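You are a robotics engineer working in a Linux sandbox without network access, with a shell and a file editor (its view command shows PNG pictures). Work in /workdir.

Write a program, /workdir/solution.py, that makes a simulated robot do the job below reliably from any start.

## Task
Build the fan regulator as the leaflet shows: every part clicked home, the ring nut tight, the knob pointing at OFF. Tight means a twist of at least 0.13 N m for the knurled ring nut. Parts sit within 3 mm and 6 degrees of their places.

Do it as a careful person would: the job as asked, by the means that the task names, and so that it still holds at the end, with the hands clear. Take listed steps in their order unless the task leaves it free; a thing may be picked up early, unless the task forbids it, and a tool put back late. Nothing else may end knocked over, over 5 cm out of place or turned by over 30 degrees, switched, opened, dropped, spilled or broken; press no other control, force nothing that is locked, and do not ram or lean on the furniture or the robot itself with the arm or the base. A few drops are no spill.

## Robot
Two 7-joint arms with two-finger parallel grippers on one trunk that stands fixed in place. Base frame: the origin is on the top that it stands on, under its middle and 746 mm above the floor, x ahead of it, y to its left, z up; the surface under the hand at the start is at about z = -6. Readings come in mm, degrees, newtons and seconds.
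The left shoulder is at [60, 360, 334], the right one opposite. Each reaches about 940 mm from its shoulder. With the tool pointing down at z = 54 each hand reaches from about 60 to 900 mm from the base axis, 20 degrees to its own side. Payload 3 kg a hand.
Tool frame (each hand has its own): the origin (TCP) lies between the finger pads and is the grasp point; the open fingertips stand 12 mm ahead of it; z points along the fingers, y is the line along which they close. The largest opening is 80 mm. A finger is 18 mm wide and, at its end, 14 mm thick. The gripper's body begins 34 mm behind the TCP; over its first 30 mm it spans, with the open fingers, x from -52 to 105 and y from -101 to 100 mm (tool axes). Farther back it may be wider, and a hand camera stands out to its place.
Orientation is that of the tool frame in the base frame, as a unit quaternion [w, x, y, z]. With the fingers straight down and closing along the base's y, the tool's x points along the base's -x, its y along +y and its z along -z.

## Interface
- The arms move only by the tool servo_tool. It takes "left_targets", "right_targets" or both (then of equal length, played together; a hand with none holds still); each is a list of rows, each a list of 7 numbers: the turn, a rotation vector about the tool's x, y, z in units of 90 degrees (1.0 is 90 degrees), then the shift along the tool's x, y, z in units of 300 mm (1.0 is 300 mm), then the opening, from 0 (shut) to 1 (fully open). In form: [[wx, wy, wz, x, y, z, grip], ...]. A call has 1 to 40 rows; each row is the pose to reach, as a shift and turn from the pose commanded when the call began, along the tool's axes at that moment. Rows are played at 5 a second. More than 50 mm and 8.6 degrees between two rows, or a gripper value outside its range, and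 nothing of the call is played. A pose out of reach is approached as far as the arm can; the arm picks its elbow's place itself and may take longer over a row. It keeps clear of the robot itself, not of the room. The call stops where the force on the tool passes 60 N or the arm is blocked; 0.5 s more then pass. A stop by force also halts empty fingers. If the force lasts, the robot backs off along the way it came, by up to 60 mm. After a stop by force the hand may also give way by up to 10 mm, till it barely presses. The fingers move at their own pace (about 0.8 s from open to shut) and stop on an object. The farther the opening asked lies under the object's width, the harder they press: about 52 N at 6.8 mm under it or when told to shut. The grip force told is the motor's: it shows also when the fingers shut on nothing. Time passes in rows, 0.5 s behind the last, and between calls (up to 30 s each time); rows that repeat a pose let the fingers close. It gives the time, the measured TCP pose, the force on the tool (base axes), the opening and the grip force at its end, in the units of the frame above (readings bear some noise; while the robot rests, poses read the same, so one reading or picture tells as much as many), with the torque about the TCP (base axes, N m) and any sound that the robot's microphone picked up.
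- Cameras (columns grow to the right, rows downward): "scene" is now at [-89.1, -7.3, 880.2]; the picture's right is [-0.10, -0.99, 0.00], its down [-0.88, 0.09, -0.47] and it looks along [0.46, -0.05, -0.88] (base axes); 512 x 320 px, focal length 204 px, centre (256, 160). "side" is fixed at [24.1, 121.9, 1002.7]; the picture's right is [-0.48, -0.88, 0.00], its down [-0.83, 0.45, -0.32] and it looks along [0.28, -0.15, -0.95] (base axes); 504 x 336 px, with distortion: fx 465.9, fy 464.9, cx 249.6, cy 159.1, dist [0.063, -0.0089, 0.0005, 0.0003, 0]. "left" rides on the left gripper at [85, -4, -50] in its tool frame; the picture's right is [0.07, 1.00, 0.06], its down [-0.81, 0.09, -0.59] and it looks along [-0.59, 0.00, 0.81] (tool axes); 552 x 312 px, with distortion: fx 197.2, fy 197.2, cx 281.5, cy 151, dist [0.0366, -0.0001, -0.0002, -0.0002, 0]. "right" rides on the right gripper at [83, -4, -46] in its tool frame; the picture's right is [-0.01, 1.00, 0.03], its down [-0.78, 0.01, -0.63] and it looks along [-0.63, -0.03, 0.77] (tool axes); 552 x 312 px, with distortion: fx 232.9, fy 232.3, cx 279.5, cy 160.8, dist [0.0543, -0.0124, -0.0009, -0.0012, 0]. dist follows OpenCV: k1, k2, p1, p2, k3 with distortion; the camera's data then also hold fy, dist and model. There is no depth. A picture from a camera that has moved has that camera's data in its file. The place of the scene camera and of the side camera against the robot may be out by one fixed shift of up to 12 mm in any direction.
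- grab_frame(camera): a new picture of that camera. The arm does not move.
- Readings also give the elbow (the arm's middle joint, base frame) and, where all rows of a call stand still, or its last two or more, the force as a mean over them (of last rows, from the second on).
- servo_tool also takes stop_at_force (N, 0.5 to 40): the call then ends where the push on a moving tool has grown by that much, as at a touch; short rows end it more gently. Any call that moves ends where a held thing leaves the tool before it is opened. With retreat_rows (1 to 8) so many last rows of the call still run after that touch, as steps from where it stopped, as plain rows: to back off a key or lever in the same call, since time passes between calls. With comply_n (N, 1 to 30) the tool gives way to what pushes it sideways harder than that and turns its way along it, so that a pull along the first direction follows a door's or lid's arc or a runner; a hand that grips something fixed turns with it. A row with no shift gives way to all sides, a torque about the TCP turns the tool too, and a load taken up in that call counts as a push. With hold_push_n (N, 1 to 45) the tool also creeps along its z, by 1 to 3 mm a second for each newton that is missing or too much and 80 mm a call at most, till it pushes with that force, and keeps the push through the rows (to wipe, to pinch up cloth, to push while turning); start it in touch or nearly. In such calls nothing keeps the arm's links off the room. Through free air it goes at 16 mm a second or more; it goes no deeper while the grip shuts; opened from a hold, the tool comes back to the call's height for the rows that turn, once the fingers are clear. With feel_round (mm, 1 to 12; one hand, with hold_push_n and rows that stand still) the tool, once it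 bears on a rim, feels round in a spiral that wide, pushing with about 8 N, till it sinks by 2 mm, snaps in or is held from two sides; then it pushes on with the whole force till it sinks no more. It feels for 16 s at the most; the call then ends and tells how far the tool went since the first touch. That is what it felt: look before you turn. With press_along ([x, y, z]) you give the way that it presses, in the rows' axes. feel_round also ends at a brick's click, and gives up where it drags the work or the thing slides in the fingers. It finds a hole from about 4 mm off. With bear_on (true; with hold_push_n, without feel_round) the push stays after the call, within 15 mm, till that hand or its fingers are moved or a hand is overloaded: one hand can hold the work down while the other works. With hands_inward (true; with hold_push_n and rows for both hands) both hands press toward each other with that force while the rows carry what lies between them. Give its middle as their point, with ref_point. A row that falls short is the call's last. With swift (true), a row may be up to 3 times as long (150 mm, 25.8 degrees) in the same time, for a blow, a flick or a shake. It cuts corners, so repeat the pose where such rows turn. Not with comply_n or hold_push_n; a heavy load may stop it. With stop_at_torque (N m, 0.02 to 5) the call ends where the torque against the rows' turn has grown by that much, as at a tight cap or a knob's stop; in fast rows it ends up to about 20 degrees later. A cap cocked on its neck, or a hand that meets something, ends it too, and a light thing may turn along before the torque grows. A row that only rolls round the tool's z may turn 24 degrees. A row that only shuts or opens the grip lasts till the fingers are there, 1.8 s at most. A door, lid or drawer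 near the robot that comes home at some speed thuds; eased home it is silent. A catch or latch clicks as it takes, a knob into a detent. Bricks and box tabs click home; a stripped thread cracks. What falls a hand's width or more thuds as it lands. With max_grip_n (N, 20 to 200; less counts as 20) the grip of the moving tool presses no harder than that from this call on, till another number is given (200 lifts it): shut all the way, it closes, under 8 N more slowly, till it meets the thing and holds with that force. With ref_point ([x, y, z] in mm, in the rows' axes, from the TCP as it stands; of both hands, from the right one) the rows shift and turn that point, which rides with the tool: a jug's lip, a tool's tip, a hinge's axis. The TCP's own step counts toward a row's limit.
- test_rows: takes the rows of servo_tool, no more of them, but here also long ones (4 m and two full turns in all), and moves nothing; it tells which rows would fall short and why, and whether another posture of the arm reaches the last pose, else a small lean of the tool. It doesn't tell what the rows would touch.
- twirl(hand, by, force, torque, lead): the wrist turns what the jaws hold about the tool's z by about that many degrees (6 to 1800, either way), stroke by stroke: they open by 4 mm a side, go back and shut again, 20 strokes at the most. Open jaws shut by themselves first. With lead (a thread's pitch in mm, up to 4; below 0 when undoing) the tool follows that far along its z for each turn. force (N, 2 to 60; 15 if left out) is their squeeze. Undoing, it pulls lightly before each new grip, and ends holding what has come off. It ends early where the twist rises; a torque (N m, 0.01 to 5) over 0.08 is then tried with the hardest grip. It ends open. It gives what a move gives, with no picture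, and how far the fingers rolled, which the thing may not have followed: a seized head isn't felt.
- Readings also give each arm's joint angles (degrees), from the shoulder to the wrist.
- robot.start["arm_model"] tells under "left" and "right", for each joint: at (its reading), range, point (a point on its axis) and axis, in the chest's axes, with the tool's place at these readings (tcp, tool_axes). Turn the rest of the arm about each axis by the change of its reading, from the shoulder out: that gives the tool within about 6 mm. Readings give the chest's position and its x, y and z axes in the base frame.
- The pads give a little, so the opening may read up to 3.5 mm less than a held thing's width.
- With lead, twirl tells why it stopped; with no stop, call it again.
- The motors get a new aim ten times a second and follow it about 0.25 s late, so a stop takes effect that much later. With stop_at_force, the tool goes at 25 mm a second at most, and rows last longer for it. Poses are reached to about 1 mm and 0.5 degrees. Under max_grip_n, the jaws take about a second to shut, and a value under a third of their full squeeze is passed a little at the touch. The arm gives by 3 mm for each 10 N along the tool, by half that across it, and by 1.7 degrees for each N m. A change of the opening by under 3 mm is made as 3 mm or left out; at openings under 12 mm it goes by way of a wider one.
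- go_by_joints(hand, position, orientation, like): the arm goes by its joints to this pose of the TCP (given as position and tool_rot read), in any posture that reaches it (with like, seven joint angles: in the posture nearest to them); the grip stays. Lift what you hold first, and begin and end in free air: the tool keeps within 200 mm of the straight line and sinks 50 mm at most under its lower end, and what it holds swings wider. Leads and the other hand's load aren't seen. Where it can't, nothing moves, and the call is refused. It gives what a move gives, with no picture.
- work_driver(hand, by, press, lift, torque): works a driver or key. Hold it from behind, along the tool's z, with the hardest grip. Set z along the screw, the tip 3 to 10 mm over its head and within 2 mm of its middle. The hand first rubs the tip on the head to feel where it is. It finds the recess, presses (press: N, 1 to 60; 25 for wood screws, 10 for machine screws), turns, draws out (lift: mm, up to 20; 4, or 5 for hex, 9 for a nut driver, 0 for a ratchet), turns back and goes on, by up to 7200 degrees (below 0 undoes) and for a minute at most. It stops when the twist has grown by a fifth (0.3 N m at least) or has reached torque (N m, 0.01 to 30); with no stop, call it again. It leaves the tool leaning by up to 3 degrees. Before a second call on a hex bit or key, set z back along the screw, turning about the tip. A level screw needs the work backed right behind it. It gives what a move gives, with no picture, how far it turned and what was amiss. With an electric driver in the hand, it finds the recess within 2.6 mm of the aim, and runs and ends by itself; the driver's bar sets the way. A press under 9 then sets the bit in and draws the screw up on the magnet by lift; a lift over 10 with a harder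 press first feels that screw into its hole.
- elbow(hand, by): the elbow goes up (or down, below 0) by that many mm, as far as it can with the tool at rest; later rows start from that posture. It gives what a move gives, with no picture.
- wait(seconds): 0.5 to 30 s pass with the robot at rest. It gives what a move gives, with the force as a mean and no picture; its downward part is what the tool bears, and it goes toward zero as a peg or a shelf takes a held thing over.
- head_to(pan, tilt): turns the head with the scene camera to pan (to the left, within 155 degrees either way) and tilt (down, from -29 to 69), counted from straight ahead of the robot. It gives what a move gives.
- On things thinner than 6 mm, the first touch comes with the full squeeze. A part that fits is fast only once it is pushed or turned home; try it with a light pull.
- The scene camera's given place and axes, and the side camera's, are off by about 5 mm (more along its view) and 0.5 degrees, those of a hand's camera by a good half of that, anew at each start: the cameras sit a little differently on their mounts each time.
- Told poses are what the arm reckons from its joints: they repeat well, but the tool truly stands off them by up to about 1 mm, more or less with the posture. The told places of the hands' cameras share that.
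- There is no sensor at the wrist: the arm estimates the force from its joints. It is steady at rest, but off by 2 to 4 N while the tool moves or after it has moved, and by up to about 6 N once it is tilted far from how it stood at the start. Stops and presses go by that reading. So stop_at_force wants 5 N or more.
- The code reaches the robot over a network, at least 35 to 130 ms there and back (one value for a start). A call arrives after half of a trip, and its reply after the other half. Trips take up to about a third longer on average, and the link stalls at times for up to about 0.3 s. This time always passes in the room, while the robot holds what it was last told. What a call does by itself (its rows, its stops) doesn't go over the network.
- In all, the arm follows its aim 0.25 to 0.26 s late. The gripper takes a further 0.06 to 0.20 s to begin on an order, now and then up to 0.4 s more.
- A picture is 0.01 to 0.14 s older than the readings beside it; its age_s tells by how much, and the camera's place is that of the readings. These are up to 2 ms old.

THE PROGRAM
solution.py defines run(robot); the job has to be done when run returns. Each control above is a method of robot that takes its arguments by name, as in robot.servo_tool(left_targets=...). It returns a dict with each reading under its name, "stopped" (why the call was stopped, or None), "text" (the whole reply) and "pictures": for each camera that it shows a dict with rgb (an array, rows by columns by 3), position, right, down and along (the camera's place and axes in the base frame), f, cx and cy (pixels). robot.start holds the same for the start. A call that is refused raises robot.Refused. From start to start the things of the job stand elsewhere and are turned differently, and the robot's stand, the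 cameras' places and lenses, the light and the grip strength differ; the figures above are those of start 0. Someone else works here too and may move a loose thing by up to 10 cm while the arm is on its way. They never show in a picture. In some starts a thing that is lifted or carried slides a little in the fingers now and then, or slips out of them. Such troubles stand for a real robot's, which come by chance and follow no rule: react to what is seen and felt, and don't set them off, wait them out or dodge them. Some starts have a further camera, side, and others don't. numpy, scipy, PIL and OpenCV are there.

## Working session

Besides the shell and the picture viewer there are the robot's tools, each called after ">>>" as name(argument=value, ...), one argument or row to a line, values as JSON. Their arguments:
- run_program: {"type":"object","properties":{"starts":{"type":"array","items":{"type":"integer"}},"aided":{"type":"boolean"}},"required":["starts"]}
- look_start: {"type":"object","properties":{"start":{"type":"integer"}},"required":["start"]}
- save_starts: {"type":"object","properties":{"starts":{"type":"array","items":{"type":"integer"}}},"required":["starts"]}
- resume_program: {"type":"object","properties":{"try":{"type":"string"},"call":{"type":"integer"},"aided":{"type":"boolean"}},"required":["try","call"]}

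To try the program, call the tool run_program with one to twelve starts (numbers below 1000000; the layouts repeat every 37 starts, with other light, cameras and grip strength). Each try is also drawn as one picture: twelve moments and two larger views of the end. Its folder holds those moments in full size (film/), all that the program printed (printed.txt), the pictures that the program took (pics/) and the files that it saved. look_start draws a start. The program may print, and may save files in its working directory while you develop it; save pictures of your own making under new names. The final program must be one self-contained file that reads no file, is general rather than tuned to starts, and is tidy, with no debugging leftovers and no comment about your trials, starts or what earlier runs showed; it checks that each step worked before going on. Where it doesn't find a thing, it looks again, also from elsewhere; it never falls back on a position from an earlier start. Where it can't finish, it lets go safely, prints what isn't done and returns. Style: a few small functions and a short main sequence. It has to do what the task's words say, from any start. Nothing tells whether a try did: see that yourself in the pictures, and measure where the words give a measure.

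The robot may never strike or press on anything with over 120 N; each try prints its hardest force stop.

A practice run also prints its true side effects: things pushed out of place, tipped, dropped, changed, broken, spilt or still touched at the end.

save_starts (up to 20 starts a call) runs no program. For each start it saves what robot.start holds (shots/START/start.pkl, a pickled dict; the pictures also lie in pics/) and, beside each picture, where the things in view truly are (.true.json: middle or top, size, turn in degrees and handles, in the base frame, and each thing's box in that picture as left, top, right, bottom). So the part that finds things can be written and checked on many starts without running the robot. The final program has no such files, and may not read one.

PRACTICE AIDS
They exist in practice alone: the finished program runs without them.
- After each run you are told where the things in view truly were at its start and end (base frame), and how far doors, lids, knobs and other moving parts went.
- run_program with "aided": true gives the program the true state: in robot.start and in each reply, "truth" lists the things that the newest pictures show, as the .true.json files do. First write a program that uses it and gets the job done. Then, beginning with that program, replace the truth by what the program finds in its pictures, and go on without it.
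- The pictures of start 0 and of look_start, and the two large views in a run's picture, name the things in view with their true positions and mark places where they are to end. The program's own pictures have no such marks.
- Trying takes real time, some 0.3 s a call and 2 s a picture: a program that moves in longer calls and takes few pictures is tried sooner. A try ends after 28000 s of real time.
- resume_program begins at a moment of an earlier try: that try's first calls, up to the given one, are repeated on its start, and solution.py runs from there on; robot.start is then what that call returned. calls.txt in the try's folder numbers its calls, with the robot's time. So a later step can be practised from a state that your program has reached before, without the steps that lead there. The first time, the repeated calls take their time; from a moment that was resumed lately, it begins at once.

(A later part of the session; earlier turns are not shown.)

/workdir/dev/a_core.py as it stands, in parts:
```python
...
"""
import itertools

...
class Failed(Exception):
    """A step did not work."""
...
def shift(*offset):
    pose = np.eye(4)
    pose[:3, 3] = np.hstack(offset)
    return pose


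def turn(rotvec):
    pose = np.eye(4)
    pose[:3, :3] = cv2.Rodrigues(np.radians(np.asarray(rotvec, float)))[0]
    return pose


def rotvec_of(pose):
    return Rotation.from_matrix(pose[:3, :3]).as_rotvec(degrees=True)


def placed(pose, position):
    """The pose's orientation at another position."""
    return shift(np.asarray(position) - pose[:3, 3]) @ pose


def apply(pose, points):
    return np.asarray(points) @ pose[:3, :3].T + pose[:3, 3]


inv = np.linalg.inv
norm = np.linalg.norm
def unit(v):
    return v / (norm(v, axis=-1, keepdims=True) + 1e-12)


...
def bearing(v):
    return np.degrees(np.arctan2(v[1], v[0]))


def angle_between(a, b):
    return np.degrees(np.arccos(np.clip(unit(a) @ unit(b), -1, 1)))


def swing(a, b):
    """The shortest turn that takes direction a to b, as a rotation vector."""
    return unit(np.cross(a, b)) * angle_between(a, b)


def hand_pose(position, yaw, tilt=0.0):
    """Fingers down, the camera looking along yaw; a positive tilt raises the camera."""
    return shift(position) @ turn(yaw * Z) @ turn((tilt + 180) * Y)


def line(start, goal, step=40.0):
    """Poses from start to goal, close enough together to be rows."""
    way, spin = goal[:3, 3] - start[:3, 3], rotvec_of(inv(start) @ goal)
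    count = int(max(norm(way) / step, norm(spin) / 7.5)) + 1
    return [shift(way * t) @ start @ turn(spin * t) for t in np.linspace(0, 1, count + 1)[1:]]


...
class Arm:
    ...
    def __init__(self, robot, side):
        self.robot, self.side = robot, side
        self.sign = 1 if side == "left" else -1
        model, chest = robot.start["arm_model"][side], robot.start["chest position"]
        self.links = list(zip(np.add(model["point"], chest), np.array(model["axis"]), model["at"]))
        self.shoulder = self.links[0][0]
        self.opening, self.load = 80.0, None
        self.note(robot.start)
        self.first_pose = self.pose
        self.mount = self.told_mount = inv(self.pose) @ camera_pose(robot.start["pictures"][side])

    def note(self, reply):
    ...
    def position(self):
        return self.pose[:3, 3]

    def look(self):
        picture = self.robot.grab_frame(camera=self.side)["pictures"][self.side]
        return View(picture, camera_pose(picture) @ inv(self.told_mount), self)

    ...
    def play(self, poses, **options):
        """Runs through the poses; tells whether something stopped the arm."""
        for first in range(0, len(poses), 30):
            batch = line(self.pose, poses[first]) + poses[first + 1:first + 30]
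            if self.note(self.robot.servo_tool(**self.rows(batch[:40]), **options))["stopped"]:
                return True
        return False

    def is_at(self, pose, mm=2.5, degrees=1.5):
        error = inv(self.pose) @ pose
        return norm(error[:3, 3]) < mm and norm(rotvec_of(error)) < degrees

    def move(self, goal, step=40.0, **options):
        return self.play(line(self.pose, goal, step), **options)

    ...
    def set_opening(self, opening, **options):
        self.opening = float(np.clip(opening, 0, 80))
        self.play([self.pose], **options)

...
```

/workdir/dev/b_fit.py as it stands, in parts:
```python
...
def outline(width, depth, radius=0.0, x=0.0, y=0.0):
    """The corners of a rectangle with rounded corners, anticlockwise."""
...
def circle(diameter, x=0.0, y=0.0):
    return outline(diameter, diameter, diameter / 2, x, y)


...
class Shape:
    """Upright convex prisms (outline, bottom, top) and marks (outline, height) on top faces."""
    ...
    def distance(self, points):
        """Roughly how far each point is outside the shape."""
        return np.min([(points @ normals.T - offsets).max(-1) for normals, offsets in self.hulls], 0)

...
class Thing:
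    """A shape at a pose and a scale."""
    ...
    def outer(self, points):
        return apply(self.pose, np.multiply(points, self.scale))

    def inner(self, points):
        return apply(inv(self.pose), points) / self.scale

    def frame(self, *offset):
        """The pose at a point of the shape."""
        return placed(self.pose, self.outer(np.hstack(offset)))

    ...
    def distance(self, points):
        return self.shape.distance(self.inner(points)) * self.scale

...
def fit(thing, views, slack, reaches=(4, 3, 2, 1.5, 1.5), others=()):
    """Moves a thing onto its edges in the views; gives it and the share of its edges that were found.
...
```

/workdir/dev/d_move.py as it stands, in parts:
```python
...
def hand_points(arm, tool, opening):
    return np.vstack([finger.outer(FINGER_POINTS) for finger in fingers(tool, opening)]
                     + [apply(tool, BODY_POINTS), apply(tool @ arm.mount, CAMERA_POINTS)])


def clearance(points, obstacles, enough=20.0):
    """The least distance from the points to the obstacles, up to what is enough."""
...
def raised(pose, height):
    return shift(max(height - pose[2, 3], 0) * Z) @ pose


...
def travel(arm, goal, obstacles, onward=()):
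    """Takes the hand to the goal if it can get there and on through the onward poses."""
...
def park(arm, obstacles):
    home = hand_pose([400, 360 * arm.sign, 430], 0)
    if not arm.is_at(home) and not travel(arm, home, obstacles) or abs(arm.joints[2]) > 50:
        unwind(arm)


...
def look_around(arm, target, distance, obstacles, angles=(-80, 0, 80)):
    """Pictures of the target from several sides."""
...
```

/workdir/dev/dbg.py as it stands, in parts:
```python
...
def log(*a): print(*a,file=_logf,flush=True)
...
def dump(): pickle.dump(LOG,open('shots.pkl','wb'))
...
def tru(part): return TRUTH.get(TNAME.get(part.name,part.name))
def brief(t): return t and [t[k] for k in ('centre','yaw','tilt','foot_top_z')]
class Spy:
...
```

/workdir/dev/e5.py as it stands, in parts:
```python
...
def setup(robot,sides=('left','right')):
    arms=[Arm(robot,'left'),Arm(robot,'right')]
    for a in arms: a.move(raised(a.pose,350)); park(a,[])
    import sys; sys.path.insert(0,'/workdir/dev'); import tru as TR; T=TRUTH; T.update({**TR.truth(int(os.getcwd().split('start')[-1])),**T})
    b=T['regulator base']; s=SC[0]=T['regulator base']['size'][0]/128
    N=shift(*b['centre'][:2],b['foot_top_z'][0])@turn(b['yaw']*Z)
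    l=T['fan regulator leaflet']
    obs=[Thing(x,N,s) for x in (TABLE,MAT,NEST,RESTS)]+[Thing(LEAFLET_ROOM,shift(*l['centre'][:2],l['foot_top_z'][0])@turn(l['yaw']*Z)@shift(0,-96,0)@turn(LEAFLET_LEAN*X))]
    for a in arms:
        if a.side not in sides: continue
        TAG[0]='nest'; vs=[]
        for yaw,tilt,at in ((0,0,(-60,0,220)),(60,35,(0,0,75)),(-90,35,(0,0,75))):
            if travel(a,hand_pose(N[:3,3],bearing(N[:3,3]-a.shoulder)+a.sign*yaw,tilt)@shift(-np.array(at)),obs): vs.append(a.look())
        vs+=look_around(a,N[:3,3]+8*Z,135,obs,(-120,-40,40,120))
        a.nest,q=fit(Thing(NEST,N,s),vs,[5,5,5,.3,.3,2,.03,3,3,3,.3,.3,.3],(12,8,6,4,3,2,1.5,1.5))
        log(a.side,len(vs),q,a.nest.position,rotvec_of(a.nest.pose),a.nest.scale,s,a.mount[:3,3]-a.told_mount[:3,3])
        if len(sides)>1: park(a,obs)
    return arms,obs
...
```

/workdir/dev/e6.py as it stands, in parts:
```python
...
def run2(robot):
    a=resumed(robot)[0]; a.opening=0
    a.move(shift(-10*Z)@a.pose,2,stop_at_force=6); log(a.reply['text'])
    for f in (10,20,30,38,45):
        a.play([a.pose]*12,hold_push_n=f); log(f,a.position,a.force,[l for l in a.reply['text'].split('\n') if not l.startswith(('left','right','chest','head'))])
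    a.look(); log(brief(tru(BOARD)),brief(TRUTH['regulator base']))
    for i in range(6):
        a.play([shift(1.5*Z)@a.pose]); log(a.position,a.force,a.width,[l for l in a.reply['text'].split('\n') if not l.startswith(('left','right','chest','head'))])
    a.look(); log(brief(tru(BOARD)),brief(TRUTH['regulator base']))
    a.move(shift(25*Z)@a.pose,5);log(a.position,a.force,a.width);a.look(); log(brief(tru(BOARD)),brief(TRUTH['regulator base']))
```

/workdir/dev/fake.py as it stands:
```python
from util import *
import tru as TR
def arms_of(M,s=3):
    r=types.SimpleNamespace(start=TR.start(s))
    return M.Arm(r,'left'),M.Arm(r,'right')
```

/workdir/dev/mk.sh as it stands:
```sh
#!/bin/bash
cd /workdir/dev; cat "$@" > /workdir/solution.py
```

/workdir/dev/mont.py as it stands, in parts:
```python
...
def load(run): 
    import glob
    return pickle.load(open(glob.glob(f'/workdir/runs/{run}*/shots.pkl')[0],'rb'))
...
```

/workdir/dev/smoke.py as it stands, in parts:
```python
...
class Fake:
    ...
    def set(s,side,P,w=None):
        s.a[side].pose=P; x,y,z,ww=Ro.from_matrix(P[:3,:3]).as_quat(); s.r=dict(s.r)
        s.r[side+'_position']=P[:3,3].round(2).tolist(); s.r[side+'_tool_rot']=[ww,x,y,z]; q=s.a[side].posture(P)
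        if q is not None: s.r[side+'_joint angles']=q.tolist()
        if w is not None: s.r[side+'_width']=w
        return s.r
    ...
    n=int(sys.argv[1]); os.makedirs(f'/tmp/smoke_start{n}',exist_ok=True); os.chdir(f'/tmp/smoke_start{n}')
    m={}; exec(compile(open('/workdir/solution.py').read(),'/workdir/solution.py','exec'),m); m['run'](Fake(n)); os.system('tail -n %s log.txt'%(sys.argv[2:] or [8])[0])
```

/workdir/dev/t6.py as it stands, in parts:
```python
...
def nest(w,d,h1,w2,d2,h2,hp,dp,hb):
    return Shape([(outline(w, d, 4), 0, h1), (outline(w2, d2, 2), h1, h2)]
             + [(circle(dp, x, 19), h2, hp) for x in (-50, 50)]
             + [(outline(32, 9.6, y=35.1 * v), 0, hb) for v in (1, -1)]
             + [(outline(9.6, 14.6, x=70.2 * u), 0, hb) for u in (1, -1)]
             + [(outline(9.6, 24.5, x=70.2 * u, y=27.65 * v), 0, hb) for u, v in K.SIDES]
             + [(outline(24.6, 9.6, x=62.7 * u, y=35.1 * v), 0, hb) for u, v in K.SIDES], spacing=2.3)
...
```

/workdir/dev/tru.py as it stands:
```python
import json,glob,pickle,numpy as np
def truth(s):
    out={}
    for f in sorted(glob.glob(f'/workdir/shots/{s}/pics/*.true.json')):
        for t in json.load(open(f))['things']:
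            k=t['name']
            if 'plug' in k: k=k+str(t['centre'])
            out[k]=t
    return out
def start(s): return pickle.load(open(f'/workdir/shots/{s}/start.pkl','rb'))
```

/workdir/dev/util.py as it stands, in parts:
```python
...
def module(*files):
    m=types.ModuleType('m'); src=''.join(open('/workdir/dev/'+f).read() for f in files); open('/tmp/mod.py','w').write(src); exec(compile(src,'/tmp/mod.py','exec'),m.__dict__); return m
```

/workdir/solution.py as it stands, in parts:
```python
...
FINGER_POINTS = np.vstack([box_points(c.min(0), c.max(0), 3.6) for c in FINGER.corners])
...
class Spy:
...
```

View /workdir/dev/m.png

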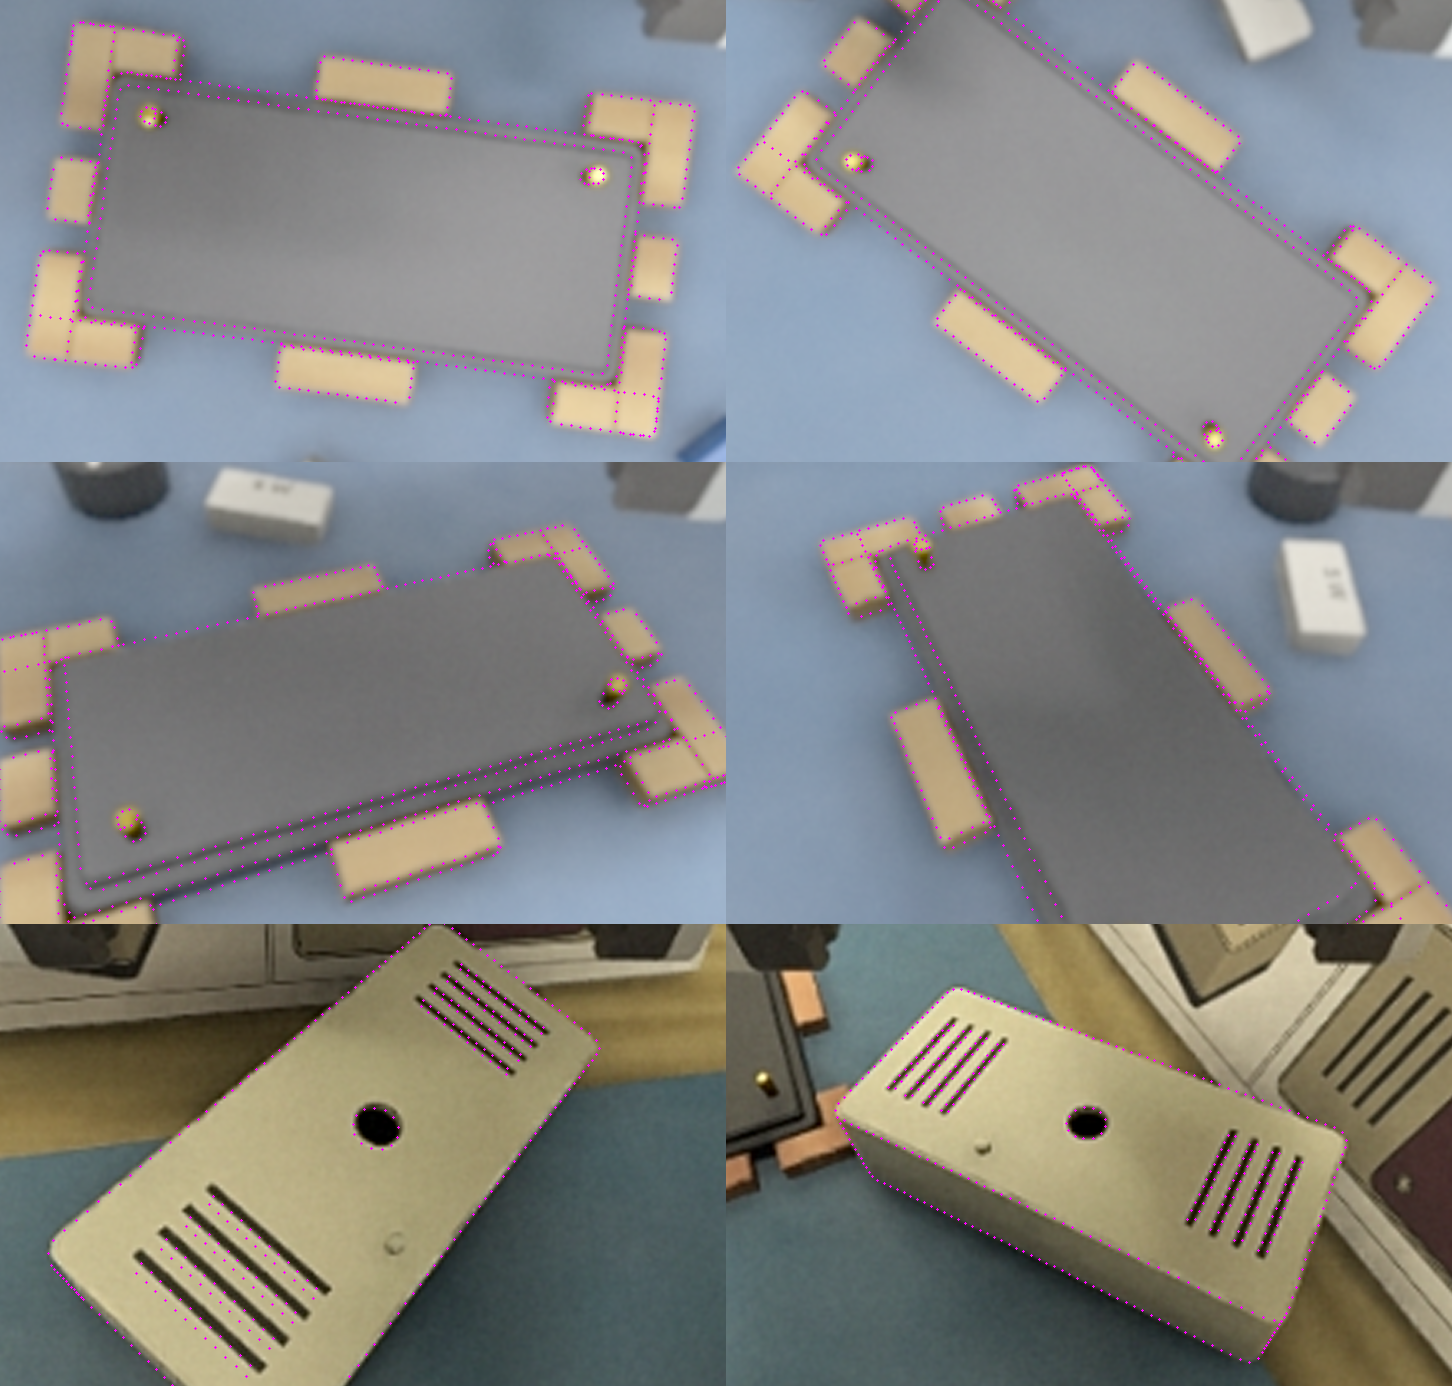

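```bash
cd /workdir/dev; cat > c_kit.py <<'E'


# ---------------------------------------------------------------- the kit
# Sizes are nominal; the kit's true scale is measured. The nest's frame has its origin on the
# mat under the base's middle, x along the base to the robot's right and y toward the leaflet.

class Part:
    """A part's shape and colour, its seat in the nest's frame, and how much of its foot the fingers leave free."""

    def __init__(self, name, colour, shape, seat, free):
        self.name, self.colour, self.shape, self.free = name, colour, shape, free
        self.seat = np.array(seat, float)
        self.round = len(shape.corners[0]) == 48
        self.size = np.ptp(shape.corners[0], axis=0)
        self.middle = self.size[2] / 2 * Z


def block(width, depth, height):
    return Shape([(outline(width, depth), 0, height)], spacing=1.2)


POCKETS = [(-45, 10, 22), (-27, 12, 27), (0, 26, 30), (24, 8, 18), (36.5, 9, 32), (50, 10, 20)]
BOARD = Part("circuit board", "green", Shape(
    [(outline(116, 48, 2), 0, 6)],
    [(outline(w + 0.3, d + 0.3, x=x), 6) for x, w, d in POCKETS] + [(circle(4, x, 19), 6) for x in (-50, 50)],
    spacing=2), (0, 0, 12), 0)
SWITCH = Part("rotary switch", "brown", Shape(
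    [(outline(26, 30), 0, 18), (circle(9), 18, 37), (circle(6), 37, 51)]), (0, 0, 14), 7.5)
LARGE = Part("large capacitor", "yellow", block(12, 27, 19), (-27, 0, 14), 6.5)
MEDIUM = Part("medium capacitor", "blue", block(10, 22, 17), (-45, 0, 14), 6.5)
SMALL = Part("small capacitor", "red", block(8, 18, 15), (24, 0, 14), 5.5)
RESISTOR = Part("ceramic resistor", "white", block(9, 32, 16), (36.5, 0, 14), 5.5)
TERMINAL = Part("terminal block", "green", block(10, 20, 15), (50, 0, 14), 6.5)
COVER = Part("cover", "cream", Shape(
    [(outline(128, 58, 4), 0, 30), (circle(3.5, -20, -20), 30, 34)], [(circle(10.5), 30)],
    spacing=2), (0, 0, 8), 16)
DIAL = Part("dial plate", "maroon", Shape(
    [(outline(54, 54, 5), 0, 4)], [(circle(10), 4), (circle(4, -20, -20), 4)]), (0, 0, 38), 0.5)
NUT = Part("ring nut", "brass", Shape([(circle(23), 0, 7)], [(circle(9.5), 7)], spacing=1.2), (0, 0, 42), 1.2)
KNOB = Part("knob", "black", Shape([(circle(29.3), 0, 17)], [(outline(3, 12, y=7.3), 17.5)]), (0, 0, 52), 2)
PARTS = [BOARD, SWITCH, SMALL, MEDIUM, LARGE, TERMINAL, RESISTOR, COVER, DIAL, NUT, KNOB]

SIDES = list(itertools.product((1, -1), (1, -1)))
NEST = Shape([(outline(128, 58, 4), 0, 8), (outline(120.5, 51.5, 2), 8, 12)]
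             + [(circle(3.5, x, 19), 12, 19.3) for x in (-50, 50)]
             + [(outline(32, 9.6, y=35.1 * v), 0, 6.2) for v in (1, -1)]
             + [(outline(9.6, 14.6, x=70.2 * u), 0, 6.2) for u in (1, -1)]
             + [(outline(9.6, 24.5, x=70.2 * u, y=27.65 * v), 0, 6.2) for u, v in SIDES]
             + [(outline(24.6, 9.6, x=62.7 * u, y=35.1 * v), 0, 6.2) for u, v in SIDES], spacing=2.5)
MAT = Shape([(outline(700, 250, y=-10), -12, 0)], spacing=8)
RESTS = Shape([(outline(8, 56, x=-215 + x, y=40), 0, 12) for x in (-30, 30)]
              + [(outline(30, 30, x=285, y=52), 0, 12)], spacing=4)
TABLE = Shape([(outline(4000, 4000), -500, -12)], spacing=500)
LEAFLET = Shape([(outline(420, 297, y=148.5), -3, 0)], spacing=8)
LEAFLET_ROOM = Shape([(outline(440, 330, y=148.5), -160, 8)], spacing=500)
LEAFLET_LEAN = 62.0
STAND = Shape([(circle(140, 60, y), 0, 400) for y in (360, -360)]
              + [(outline(250, 215, x=25, y=y), -6, 2) for y in (360, -360)]
              + [(circle(120), -6, 20), (circle(80), 0, 900)], spacing=500)
E
cat > f_plan.py <<'E'


# ---------------------------------------------------------------- planning grasps

TILT_RANGE = (-27, 50)
Grasp = collections.namedtuple("Grasp", "cost arm pose opening tilt stance across")
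PAD_SHIFTS = np.array(list(itertools.product(np.arange(-16, 16.1, 0.4), [0], np.arange(-30, 4, 0.4))))


def closing_lines(part, thing):
    """The roughly level lines along which the jaws can close on the part."""
    x, y, z = thing.pose[:3, :3].T
    lines = [x, y] + [z] * (part is not SWITCH)
    if part.round:
        level = unit(np.cross(z, Z)) if abs(z[2]) < 0.97 else x
        lines = [apply(turn(angle * z), level) for angle in range(0, 180, 15)] + [z]
    return [sign * line for line in lines for sign in (1, -1) if abs(line[2]) < 0.6]


def grasp_on(part, thing, hand, up, free):
    """The hand's pose with the pads as central as the fingertips allow, both here and where the part is set down."""
    corners, middle = thing.outer(part.shape.corners[0]), thing.outer(part.middle)
    places = middle + (PAD_SHIFTS - 3 * Z) @ hand[:3, :3].T
    allowed = np.ones(len(places), bool)
    for normal, margin in [(Z, free[0]), (up, free[1])]:
        reach = abs(normal @ hand[:3, :3]) @ [9, 0, 12]
        allowed &= places @ normal - reach >= (corners @ normal).min() + margin
    pose = placed(hand, places[np.argmin(norm(PAD_SHIFTS, axis=1) + 1e3 * ~allowed)])
    pad = apply(pose, list(itertools.product(np.arange(-8.5, 9), [0], np.arange(-5.5, 12))))
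    return pose, np.sum(thing.distance(pad) < 0) * allowed.any()


def grasps(arm, part, thing):
    """Ways to hold the part, each with the tilt of the hand that sets it down and how it then stands.

    The stance is 1 for upright, 0 for on a side and -1 for upside down.
    """
    axes = thing.pose[:3, :3].T
    for closing, tilt in itertools.product(closing_lines(part, thing), (0, 15, -15, 32, *TILT_RANGE)):
        level = hand_pose([0, 0, 0], bearing(closing) - 90)
        hand = turn(swing(level[:3, 1], closing)) @ level @ turn(tilt * Y)
        width = np.ptp(thing.corners() @ closing)
        across = abs(closing @ axes[2]) < 0.5
        first = axes[2] if across else unit(Z - closing[2] * closing) if part.round else axes[0]
        for quarter in range(4):
            face = apply(turn(90 * quarter * closing), first)
            wanted = bearing([-face @ hand[:3, 2], face @ hand[:3, 0]])
            reached, stance = np.clip(wanted, *TILT_RANGE), round(face @ axes[2])
            if width < 72 and abs(wanted - reached) < 15 and (stance > axes[2, 2] + 0.1 or face[2] > 0.7):
                up = hand[:3, :3] @ turn(-reached * Y)[:3, :3] @ -Z
                for rise, room in itertools.product((0, 3, 6), (16, 8)):
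                    seating = stance == 1 and face[2] > 0.99
                    free = (min(0.8, part.free) + rise, part.free if seating else 0.8)
                    pose, area = grasp_on(part, thing, hand, up, free)
                    if area >= 25:
                        cost = abs(tilt) / 60 + 20 / area + 4 / room + abs(closing[2]) - 4 * stance
                        yield Grasp(cost, arm, pose, min(width + room, 80), reached, stance, across)
E
cat > t7.py <<'E'
from fake import *
import time
M=module('a_core.py','b_fit.py','c_kit.py','d_move.py','f_plan.py'); globals().update({k:v for k,v in M.__dict__.items() if k[0]!='_'})
L,R=arms_of(M)
for p in (SMALL,SWITCH,NUT):
  for rot in (90,0):
    th=Thing(p.shape,shift(300,0,10)@turn(rot*Y),0.92); t0=time.time()
    G=list(grasps(L,p,th)); print(p.name,rot,len(G),time.time()-t0)
    for g in sorted(G,key=lambda g:g.cost)[:5]: print('  %.2f'%g.cost,(inv(th.pose)@g.pose)[:3,3],g.pose[:3,2],g.pose[:3,1],g.opening,g.tilt,g.stance)
E
sed -i 's/^import itertools/import collections\nimport itertools/' a_core.py; python t7.py
```

```text
small capacitor 90 76 0.07897090911865234
  -2.63 [-11.94  -0.    12.98] [-0.45  0.   -0.89] [-0. -1.  0.] 32.56 50.0 1
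  -2.38 [-11.94  -0.    12.98] [-0.45  0.   -0.89] [-0. -1.  0.] 24.560000000000002 50.0 1
  -2.38 [-11.83   0.    12.9 ] [-0.77  0.   -0.64] [0. 1. 0.] 32.56 -27.0 1
  -2.13 [-11.83   0.    12.9 ] [-0.77  0.   -0.64] [0. 1. 0.] 24.560000000000002 -27.0 1
  0.46 [-9.4  0.   6.9] [ 0. -0. -1.] [ 1. -0.  0.] 29.80000000000001 -4.296305709769949e-25 0
small capacitor 0 144 0.0699617862701416
  -3.59 [ 0.   0.  17.5] [-0. -0. -1.] [ 1. -0.  0.] 23.360000000000014 -7.016709298534876e-15 1
  -3.59 [ 0.   0.  17.5] [-0. -0. -1.] [ 1. -0.  0.] 23.360000000000014 -7.016709298534876e-15 1
  -3.59 [ 0.  -0.  17.5] [ 0.  0. -1.] [-1.  0.  0.] 23.360000000000014 -7.016709298534876e-15 1
  -3.59 [ 0.  -0.  17.5] [ 0.  0. -1.] [-1.  0.  0.] 23.360000000000014 -7.016709298534876e-15 1
  -3.57 [ 0.   0.  19.1] [-0. -0. -1.] [ 1. -0.  0.] 23.360000000000014 -7.016709298534876e-15 1
rotary switch 90 84 0.04283308982849121
  -3.23 [-4.09 -0.   12.16] [-0.45  0.   -0.89] [-0. -1.  0.] 43.6 50.0 1
  -3.23 [-6.95 -0.   11.82] [-0.45  0.   -0.89] [-0. -1.  0.] 43.6 50.0 1
  -3.21 [-9.64 -0.   10.95] [-0.45  0.   -0.89] [-0. -1.  0.] 43.6 50.0 1
  -2.98 [-4.09 -0.   12.16] [-0.45  0.   -0.89] [-0. -1.  0.] 35.6 50.0 1
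  -2.98 [-6.95 -0.   11.82] [-0.45  0.   -0.89] [-0. -1.  0.] 35.6 50.0 1
rotary switch 0 144 0.07642364501953125
  -3.66 [ 0.    0.   19.68] [-0. -0. -1.] [ 1. -0.  0.] 39.91999999999996 -7.016709298534876e-15 1
  -3.66 [ 0.    0.   19.68] [-0. -0. -1.] [ 1. -0.  0.] 39.91999999999996 -7.016709298534876e-15 1
  -3.66 [ 0.    0.   19.68] [-0. -0. -1.] [ 1. -0.  0.] 39.91999999999996 -7.016709298534876e-15 1
  -3.66 [ 0.   -0.   19.68] [ 0.  0. -1.] [-1.  0.  0.] 39.91999999999996 -7.016709298534876e-15 1
  -3.66 [ 0.   -0.   19.68] [ 0.  0. -1.] [-1.  0.  0.] 39.91999999999996 -7.016709298534876e-15 1
ring nut 90 492 0.2226428985595703
  -3.00 [-5.48 -0.   12.3 ] [-0.45  0.   -0.89] [-0. -1.  0.] 37.15999999997884 50.0 1
  -3.00 [-8.52 -0.   11.6 ] [-0.45  0.   -0.89] [-0. -1.  0.] 37.15999999997884 50.0 1
  -2.97 [-11.03  -0.    11.09] [-0.45  0.   -0.89] [-0. -1.  0.] 37.15999999997884 50.0 1
  -2.75 [-5.48 -0.   12.3 ] [-0.45  0.   -0.89] [-0. -1.  0.] 29.159999999978837 50.0 1
  -2.75 [-8.52 -0.   11.6 ] [-0.45  0.   -0.89] [-0. -1.  0.] 29.159999999978837 50.0 1
ring nut 0 336 0.3912227153778076
  -3.53 [ 0.    0.   13.42] [-0. -0. -1.] [ 1. -0.  0.] 37.15999999999997 -7.016709298534876e-15 1
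  -3.53 [ 0.   -0.   13.42] [ 0.  0. -1.] [-1.  0.  0.] 37.15999999999997 -7.016709298534876e-15 1
  -3.53 [ 0.    0.   13.42] [ 0. -0. -1.] [0.97 0.26 0.  ] 37.160000000000025 -7.016709298534876e-15 1
  -3.53 [ 0.   -0.   13.42] [-0.  0. -1.] [-0.97 -0.26  0.  ] 37.160000000000025 -7.016709298534876e-15 1
  -3.53 [ 0.    0.   13.42] [ 0. -0. -1.] [0.87 0.5  0.  ] 37.16000000000005 -7.016709298534876e-15 1
```

```bash
cd /workdir/dev; python - <<'E'
s=open('f_plan.py').read()
s=s.replace('''    pad = apply(pose, list(itertools.product(np.arange(-8.5, 9), [0], np.arange(-5.5, 12))))
    return pose, np.sum(thing.distance(pad) < 0) * allowed.any()''','''    pad = apply(pose, PAD + (np.ptp(corners @ hand[:3, 1]) / 2 - 0.7) * Y)
    return pose, np.sum(thing.distance(pad) < 0) * allowed.any()''')
s=s.replace('''PAD_SHIFTS =''','''PAD = np.array(list(itertools.product(np.arange(-8.5, 9), [0], np.arange(-5.5, 12))))
PAD_SHIFTS =''')
s=s.replace("cost = abs(tilt) / 60 + 20 / area + 4 / room","cost = abs(tilt) / 60 + 20 / area + rise / 10 + 4 / room")
s=s.replace('"cost arm pose opening tilt stance across")','"cost arm pose opening tilt stance across")\nMove = collections.namedtuple("Move", "grasp target final")')
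s+='''

def is_clear(arm, pose, opening, obstacles, margin=3.0):
    """Whether the hand fits at the pose; the fingertips may come closer to things than the rest of it."""
    points = hand_points(arm, pose, opening)
    tips = apply(inv(pose), points)[:, 2] > 0
    return clearance(points[tips], obstacles, 1) > 0.2 and clearance(points[~tips], obstacles, 2 * margin) > margin


def can_reach(arm, pose, opening, obstacles):
    return (is_clear(arm, pose, opening, obstacles)
            and max(arm.strain(pose), arm.strain(shift(HOVER * Z) @ pose)) < np.inf)


def seats(bench, part, thing, grasp):
    """Where the part goes in the regulator if this grasp can put it there, and the cost of that."""
    held = inv(grasp.pose) @ thing.pose
    squarely = abs(held[1, 1]) > 0.99 or part.round or part is DIAL
    if thing.pose[2, 2] > 0.99 and squarely and abs(grasp.tilt) < (40 if part in (BOARD, DIAL) else 6):
        seat = grasp.arm.nest.frame(part.seat)
        if part is NUT:
            seat = placed(hand_pose([0, 0, 0], bearing(seat[:3, 3] - grasp.arm.shoulder)) @ held, seat[:3, 3])
        pose = seat @ inv(held)
        others = bench.obstacles(without=part, assembly=False)
        if can_reach(grasp.arm, pose, grasp.opening, others):
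            yield grasp.arm.strain(shift(HOVER * Z) @ pose) - 3, Move(grasp, seat, True)


def stages(bench, part, arm):
    """Free, flat places, with a yaw at which the hand can tilt both ways there: the easiest first."""
    others = bench.obstacles(without=part)
    room = norm(part.shape.high - part.shape.low) / 2 + 22
    ring = np.c_[np.vstack([circle(2 * room), circle(room)]), np.full(48, 4)]
    for spot, yaw in arm.stages:
        spot = np.r_[spot, bench.floor(spot)]
        poses = [hand_pose(spot + 16 * Z, yaw, tilt) for tilt in TILT_RANGE]
        if (np.ptp([bench.floor(point) for point in spot + 0.8 * ring[:24:3]]) < 1
                and clearance(spot + ring, others, 4) > 3
                and all(is_clear(arm, pose, 50, others) for pose in poses)):
            yield spot, yaw


def easy_stages(arm):
    """Places and yaws between the arms, by how easily the arm tilts the hand there."""
    options = []
    for x, y, yaw in itertools.product(range(200, 441, 40), range(-200, 201, 40), range(0, 360, 30)):
        cost = abs(y) / 400 + abs(x - 300) / 400
        for tilt in TILT_RANGE:
            cost += arm.strain(hand_pose([x, y, 30], yaw, tilt)) if cost < 1.5 else 0
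        options.append((cost, (x, y), yaw))
    return [option[1:] for option in sorted(options) if option[0] < 1.5]


def set_downs(bench, part, thing, grasp, places):
    """Where this grasp can set the part down so that the next one is easier."""
    held = inv(grasp.pose) @ thing.pose
    for (spot, yaw), twist in itertools.product(places, [0] if grasp.across else [90, -90]):
        there = thing.at(hand_pose(spot, yaw + twist, grasp.tilt) @ held)
        middle = there.corners().mean(0)
        target = shift(spot - [middle[0], middle[1], there.corners()[:, 2].min()]) @ there.pose
        if can_reach(grasp.arm, target @ inv(held), grasp.opening, bench.obstacles(without=part)):
            yield grasp.arm.strain(target @ inv(held)), Move(grasp, target, False)
            return


def moves(bench, part, thing):
    """Ways to bring the part a step nearer to its seat, the best first."""
    options = []
    for arm in bench.arms:
        places = list(itertools.islice(stages(bench, part, arm), 5))
        obstacles, taken = bench.obstacles(without=part) + [thing], set()
        for grasp in sorted(grasps(arm, part, thing), key=lambda grasp: grasp.cost):
            kind = grasp.pose[:3, :3].tobytes(), grasp.stance
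            if kind not in taken and can_reach(arm, grasp.pose, grasp.opening, obstacles):
                taken.add(kind)
                strain = arm.strain(shift(HOVER * Z) @ grasp.pose) + 0.5 * (arm is not bench.active)
                options += [(grasp.cost + strain + cost, move) for cost, move in
                            [*seats(bench, part, thing, grasp), *set_downs(bench, part, thing, grasp, places)]]
    log("   options", len(options), [round(float(o[0]), 2) for o in sorted(options, key=lambda option: option[0])[:4]])  # DEBUG
    return [move for _, move in sorted(options, key=lambda option: option[0])]
'''
s=s.replace("TILT_RANGE = (-27, 50)","TILT_RANGE = (-27, 50)\nHOVER = 30.0")
open('f_plan.py','w').write(s)
E
cat > e7.py <<'E'
class Bench:
    def __init__(self, robot):
        self.arms=[Arm(robot,'left'),Arm(robot,'right')]; self.active=None; self.loose={}; self.fitted=[]
    def obstacles(self, without=None, assembly=True):
        built=[self.nest]+[Thing(p.shape,self.nest.frame(p.seat),self.nest.scale) for p in self.fitted]
        return self.fixtures+[t for p,t in self.loose.items() if p is not without]+built*assembly
    def floor(self, point):
        x,y,_=self.nest.inner([point[0],point[1],0])
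        return self.nest.position[2]-12*self.nest.scale*(abs(x)>350 or abs(y+10)>125)
    def use(self, arm):
        if self.active not in (None,arm): park(self.active,self.obstacles())
        self.active=arm
def truth_thing(p,s):
    t=tru(p); P=shift(t['centre'])@turn(t['yaw']*Z)
    if t['tilt']>45: P=P@turn(90*Y)
    return Thing(p.shape,P@shift(0,0,-(p.shape.high[2])*s/2),s)
def save(robot,B):
    d=dict(mount=[a.mount for a in B.arms],nest=[(a.nest.pose,a.nest.scale) for a in B.arms],T=TRUTH,fitted=[p.name for p in B.fitted],active=B.arms.index(B.active),opening=[a.opening for a in B.arms],load=[a.load and a.load.pose for a in B.arms])
    pickle.dump(d,open(f'state{robot.n}.pkl','wb')); log('STATE',robot.n)
def setup(robot):
    import sys; sys.path.insert(0,'/workdir/dev'); import tru as TR; n=int(os.getcwd().split('start')[-1])
    now=robot.start; st=None
    if 'arm_model' not in now or now['t']>1:
        run,call=open('/workdir/dev/resume.txt').read().split(); st=pickle.load(open(f'/workdir/runs/{run}/state{call}.pkl','rb')); robot.start=TR.start(n); robot.n=int(call); TRUTH.update(st['T'])
    T=TRUTH; T.update({**TR.truth(n),**T})
    B=Bench(robot)
    b=T['regulator base']; s=b['size'][0]/128
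    N=shift(*b['centre'][:2],b['foot_top_z'][0])@turn(b['yaw']*Z); l=T['fan regulator leaflet']
    fixt=lambda N,s:[Thing(x,N,s) for x in (TABLE,MAT,RESTS)]+[Thing(STAND,np.eye(4)),Thing(LEAFLET_ROOM,shift(*l['centre'][:2],l['foot_top_z'][0])@turn(l['yaw']*Z)@shift(0,-96,0)@turn(LEAFLET_LEAN*X))]
    B.nest=Thing(NEST,N,s); B.fixtures=fixt(N,s); B.loose={p:truth_thing(p,s) for p in PARTS}
    for i,a in enumerate(B.arms):
        a.stages=easy_stages(a)
        if st:
            a.note(now); a.mount=st['mount'][i]; a.nest=Thing(NEST,*st['nest'][i]); a.opening=st['opening'][i]; a.load_pose=st['load'][i]
        else: a.move(raised(a.pose,350)); park(a,[])
    if st:
        B.active=B.arms[st['active']]; B.fitted=[p for p in PARTS if p.name in st['fitted']]
        for p in B.fitted: del B.loose[p]
    else:
      for a in B.arms[::-1]:
        TAG[0]='nest'; vs=[]; B.use(a); obs=B.obstacles()
        for yaw,tilt,at in ((0,0,(-60,0,220)),(60,35,(0,0,75)),(-90,35,(0,0,75))):
            if travel(a,hand_pose(N[:3,3],bearing(N[:3,3]-a.shoulder)+a.sign*yaw,tilt)@shift(-np.array(at)),obs): vs.append(a.look())
        vs+=look_around(a,N[:3,3]+8*Z,135,obs,(-120,-40,40,120))
        a.nest,q=fit(Thing(NEST,N,s),vs,[5,5,5,0,0,2,.03,3,3,3,.3,.3,.3],(12,8,6,4,3,2,1.5,1.5))
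        log(a.side,len(vs),q,a.nest.position,rotvec_of(a.nest.pose),a.nest.scale,s,a.mount[:3,3]-a.told_mount[:3,3])
    B.nest=B.arms[0].nest; B.fixtures=fixt(B.nest.pose,B.nest.scale)
    return B
def settle(a,goal):
    for _ in range(4):
        if a.is_at(goal,0.7,0.5): break
        a.move(goal)
def locate(B,p):
    s=B.nest.scale; th=truth_thing(p,s); c=th.outer(p.middle)
    a=min(B.arms,key=lambda a:a.strain(hand_pose(c+50*Z,bearing(c-a.shoulder)))+0.5*(a is not B.active)+norm(c-a.shoulder)/2000); B.use(a); a.opening=80
    vs=look_around(a,c,110 if p.size[0]<40 else 135,B.obstacles(),(-50,50))
    th=truth_thing(p,s)
    th,q=fit(th,vs,[2,2,2,0,0,0 if p is NUT else 3],(3,2,1.5,1.5)); log(' locate',a.side,len(vs),'q%.2f'%q,th.outer(p.shape.high[2]/2*Z),brief(tru(p)),th.corners()[:,2].min(),B.floor(c))
    if p not in (BOARD,DIAL): th=th.at(shift((B.floor(c)-th.corners()[:,2].min())*Z)@th.pose)
    B.loose[p]=th; return th
def pick(B,p,th,mv):
    g=mv.grasp; a=g.arm; B.use(a); a.opening=g.opening
    if not travel(a,shift(HOVER*Z)@g.pose,B.obstacles(),[g.pose]): return False
    a.look(); a.move(g.pose,10); settle(a,g.pose); a.set_opening(0)
    held=inv(a.pose)@th.pose; held=shift(-Thing(p.shape,held,th.scale).outer(p.middle)[1]*Y)@held
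    a.load=th.at(held); log(' picked',a.side,'tilt %.0f'%angle_between(a.pose[:3,2],-Z),g.tilt,g.stance,mv.final,a.width,g.opening,a.force); del B.loose[p]
    a.move(shift(HOVER*Z)@a.pose,15); v=a.look(); tool,v.tool=v.tool,np.eye(4)
    for sl in ([.5,.1,.5,.3,1,.3],[5,.1,5,.3,5,.3],[5,5,5,3,5,3]):
        h,q=fit(a.load,[v],sl,(3,2,1.5,1.5)); log('   in hand q%.2f'%q,h.position-a.load.position,rotvec_of(h.pose@inv(held)))
    return True
def release(a):
    a.set_opening(a.width+9); a.load=None; a.move(shift(45*Z)@a.pose,15)
def insert(robot,B,p,mv):
    a=mv.grasp.arm; goal=mv.target@inv(a.load.pose); lead={COVER:62,DIAL:32,NUT:28,KNOB:18}.get(p,12)
    log(travel(a,shift((lead+15)*Z)@goal,B.obstacles())); a.move(shift(lead*Z)@goal,10); settle(a,shift(lead*Z)@goal); a.look(); save(robot,B)
    off=lambda:(inv(mv.target)@a.pose@a.load.pose)[:3,3]
    a.move(shift(-8*Z)@goal,2.5,stop_at_force=6); a.look(); log('  touch',off(),a.force,a.reply.get('heard'),brief(tru(p)))
    if p is NUT:
        for i in range(4):
            a.note(robot.twirl(hand=a.side,by=1800,force=30,torque=0.2,lead=1.0)); log([l for l in a.reply['text'].split('\n') if not l.startswith(('left','right','chest','head'))],off()); a.look(); log(brief(tru(p)))
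            if a.reply['stopped']: break
    else:
        a.play([a.pose]*20,hold_push_n=44,feel_round=3); a.look(); log('  feel',off(),a.force,a.reply.get('heard'),[l for l in a.reply['text'].split('\n') if not l.startswith(('left','right','chest','head'))],brief(tru(p)))
        a.play([a.pose]*8,hold_push_n=2); log('  relax',off(),a.force,a.reply.get('heard'))
    release(a); a.look(); log('  after',brief(tru(p)),brief(TRUTH['regulator base'])); B.fitted.append(p)
def run2(robot):
    B=setup(robot)
    for p in PARTS:
        TAG[0]=p.name; log(p.name)
        for attempt in range(4):
            if p in B.fitted: break
            save(robot,B); th=locate(B,p)
            for mv in moves(B,p,th)[:5]:
                if pick(B,p,th,mv): break
            else: raise Failed('no move')
            a=mv.grasp.arm
            if mv.final: insert(robot,B,p,mv); continue
            goal=mv.target@inv(a.load.pose)
            log(travel(a,shift(HOVER*Z)@goal,B.obstacles(),[goal])); a.move(goal,8); log('  set down',a.position-goal[:3,3],a.force,a.joints)
            release(a); a.look(); log('  now',brief(tru(p)),mv.target[:3,3])
    park(B.active,B.obstacles())
E
./mk.sh a_core.py b_fit.py c_kit.py d_move.py f_plan.py dbg.py e7.py; python smoke.py 0 50
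```

```text
right 7 0.14743044336424016 [353.39  -5.54  -0.48] [  0.     0.   -84.76] 0.908771591748629 0.921875 [ 4.48  1.09 22.84]
left 7 0.1386485328784653 [357.86  -6.     4.74] [  0.     0.   -83.47] 0.9031209446954984 0.921875 [-7.99  3.51 -7.97]
circuit board
STATE 52
 locate left 2 q0.16 [363.69 196.84  18.54] [[364.0, 197.0, 18.0], -101.0, 0, [16.0, 21.0]] 15.827580854881168 4.739313752152098
   options 11 [-6.39, -6.14, -6.13, -6.06]
 picked left tilt 0 -7.016709298534876e-15 1 True 0.0 59.34980534538397 [0. 0. 0.]
   in hand q0.15 [0.12 0.   0.19] [0.01 0.66 0.05]
   in hand q0.15 [-0.72 -0.01  1.34] [-0.   -0.03 -0.05]
   in hand q0.18 [ 0.36 -0.45  0.07] [1.04 0.68 1.46]
True
STATE 69
  touch [ 0.    0.01 -8.  ] [0. 0. 0.] None [[364.0, 197.0, 18.0], -101.0, 0, [16.0, 21.0]]
  feel [ 0.    0.01 -8.  ] [0. 0. 0.] None ['t: 0.0'] [[364.0, 197.0, 18.0], -101.0, 0, [16.0, 21.0]]
  relax [ 0.    0.01 -8.  ] [0. 0. 0.] None
  after [[364.0, 197.0, 18.0], -101.0, 0, [16.0, 21.0]] [[352.0, -7.0, 14.0], -84.0, 0, [5.0, 23.0]]
rotary switch
STATE 77
 locate right 2 q0.16 [226.22 281.11  16.15] [[226.0, 281.0, 17.0], -117.0, 90, [5.0, 29.0]] 4.4062742969601665 4.739313752152098
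   options 0 []
Traceback (most recent call last):
  File "/workdir/solution.py", line 833, in run
    try: run2(Spy(robot))
         ~~~~^^^^^^^^^^^^
  File "/workdir/solution.py", line 930, in run2
    else: raise Failed('no move')
          ^^^^^^^^^^^^^^^^^^^^^^^
Failed: no move

real 9 cpu 10 pics 24
EXC
```

```bash
cd /workdir/dev; sed -i "s|; m\['run'\](Fake(n))|; m['fit']=lambda th,*a,**k:(th,0.9); m['run'](Fake(n))|" smoke.py; python smoke.py 0 500 | grep -E "^[a-z]|options|picked|Err|Fail" | cut -c1-110
```

```text
right 7 0.9 [352.  -7.   5.] [  0.   0. -84.] 0.921875 0.921875 [0. 0. 0.]
left 7 0.9 [352.  -7.   5.] [  0.   0. -84.] 0.921875 0.921875 [0. 0. 0.]
circuit board
   options 13 [-6.39, -6.15, -6.12, -6.06]
 picked left tilt 0 -7.016709298534876e-15 1 True 0.0 60.25 [0. 0. 0.]
rotary switch
   options 0 []
    else: raise Failed('no move')
Failed: no move
real 8 cpu 8 pics 24
```

```bash
cd /workdir/dev; cat > t8.py <<'E'
import sys,os
from smoke import *
n=0; os.chdir(f'/tmp/smoke_start{n}')
m={}; exec(compile(open('/workdir/solution.py').read(),'/workdir/solution.py','exec'),m); m['fit']=lambda th,*a,**k:(th,0.9); globals().update({k:v for k,v in m.items() if k[0]!='_'})
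r=Spy(Fake(n)); B=setup(r); p=SWITCH; th=B.loose[p]
for a in B.arms:
    print(a.side,len(a.stages),a.stages[:8],len(list(stages(B,p,a))))
    for tilt in (-20,-25,-27,45,50):
        P=hand_points(a,hand_pose([0,0,16],0,tilt),50); P=P[2*len(FINGER_POINTS):]; print(tilt,P[:,2].min())
    for g in sorted(grasps(a,p,th),key=lambda g:g.cost)[::12]:
        print(g.tilt,g.stance,a.strain(g.pose),[i for i,o in enumerate(B.obstacles()) if not is_clear(a,g.pose,g.opening,[o])])
E
python t8.py
```

```text
left 300 [((280, 0), 210), ((320, 0), 210), ((280, -40), 210), ((240, 0), 210), ((320, -40), 210), ((280, 40), 210), ((320, 0), 240), ((360, 0), 210)] 0
-20 18.58674388097772
-25 9.292313937849045
-27 5.584881878239926
45 8.221825406947989
50 2.273467288096393
50.0 1 inf []
5.974181775167575e-15 0 inf []
15.000000000000005 0 1.7974348881185107 []
5.974181775167575e-15 0 inf []
50.0 0 0.5180366395545286 [1]
-26.99999999999999 0 inf []
32.00000000000001 0 inf []
right 300 [((280, 0), 150), ((320, 0), 150), ((280, 40), 150), ((240, 0), 150), ((320, 40), 150), ((280, -40), 150), ((320, 0), 120), ((360, 0), 150)] 0
-20 16.339546653931766
-25 7.718669261793595
-27 4.2843021615721
45 8.221825406947989
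50 2.273467288096393
50.0 1 0.04501791050948434 []
5.974181775167575e-15 0 0.0 []
15.000000000000005 0 0.0 []
5.974181775167575e-15 0 0.0 []
50.0 0 inf [1]
-26.99999999999999 0 0.07450519992541599 []
32.00000000000001 0 inf []
```

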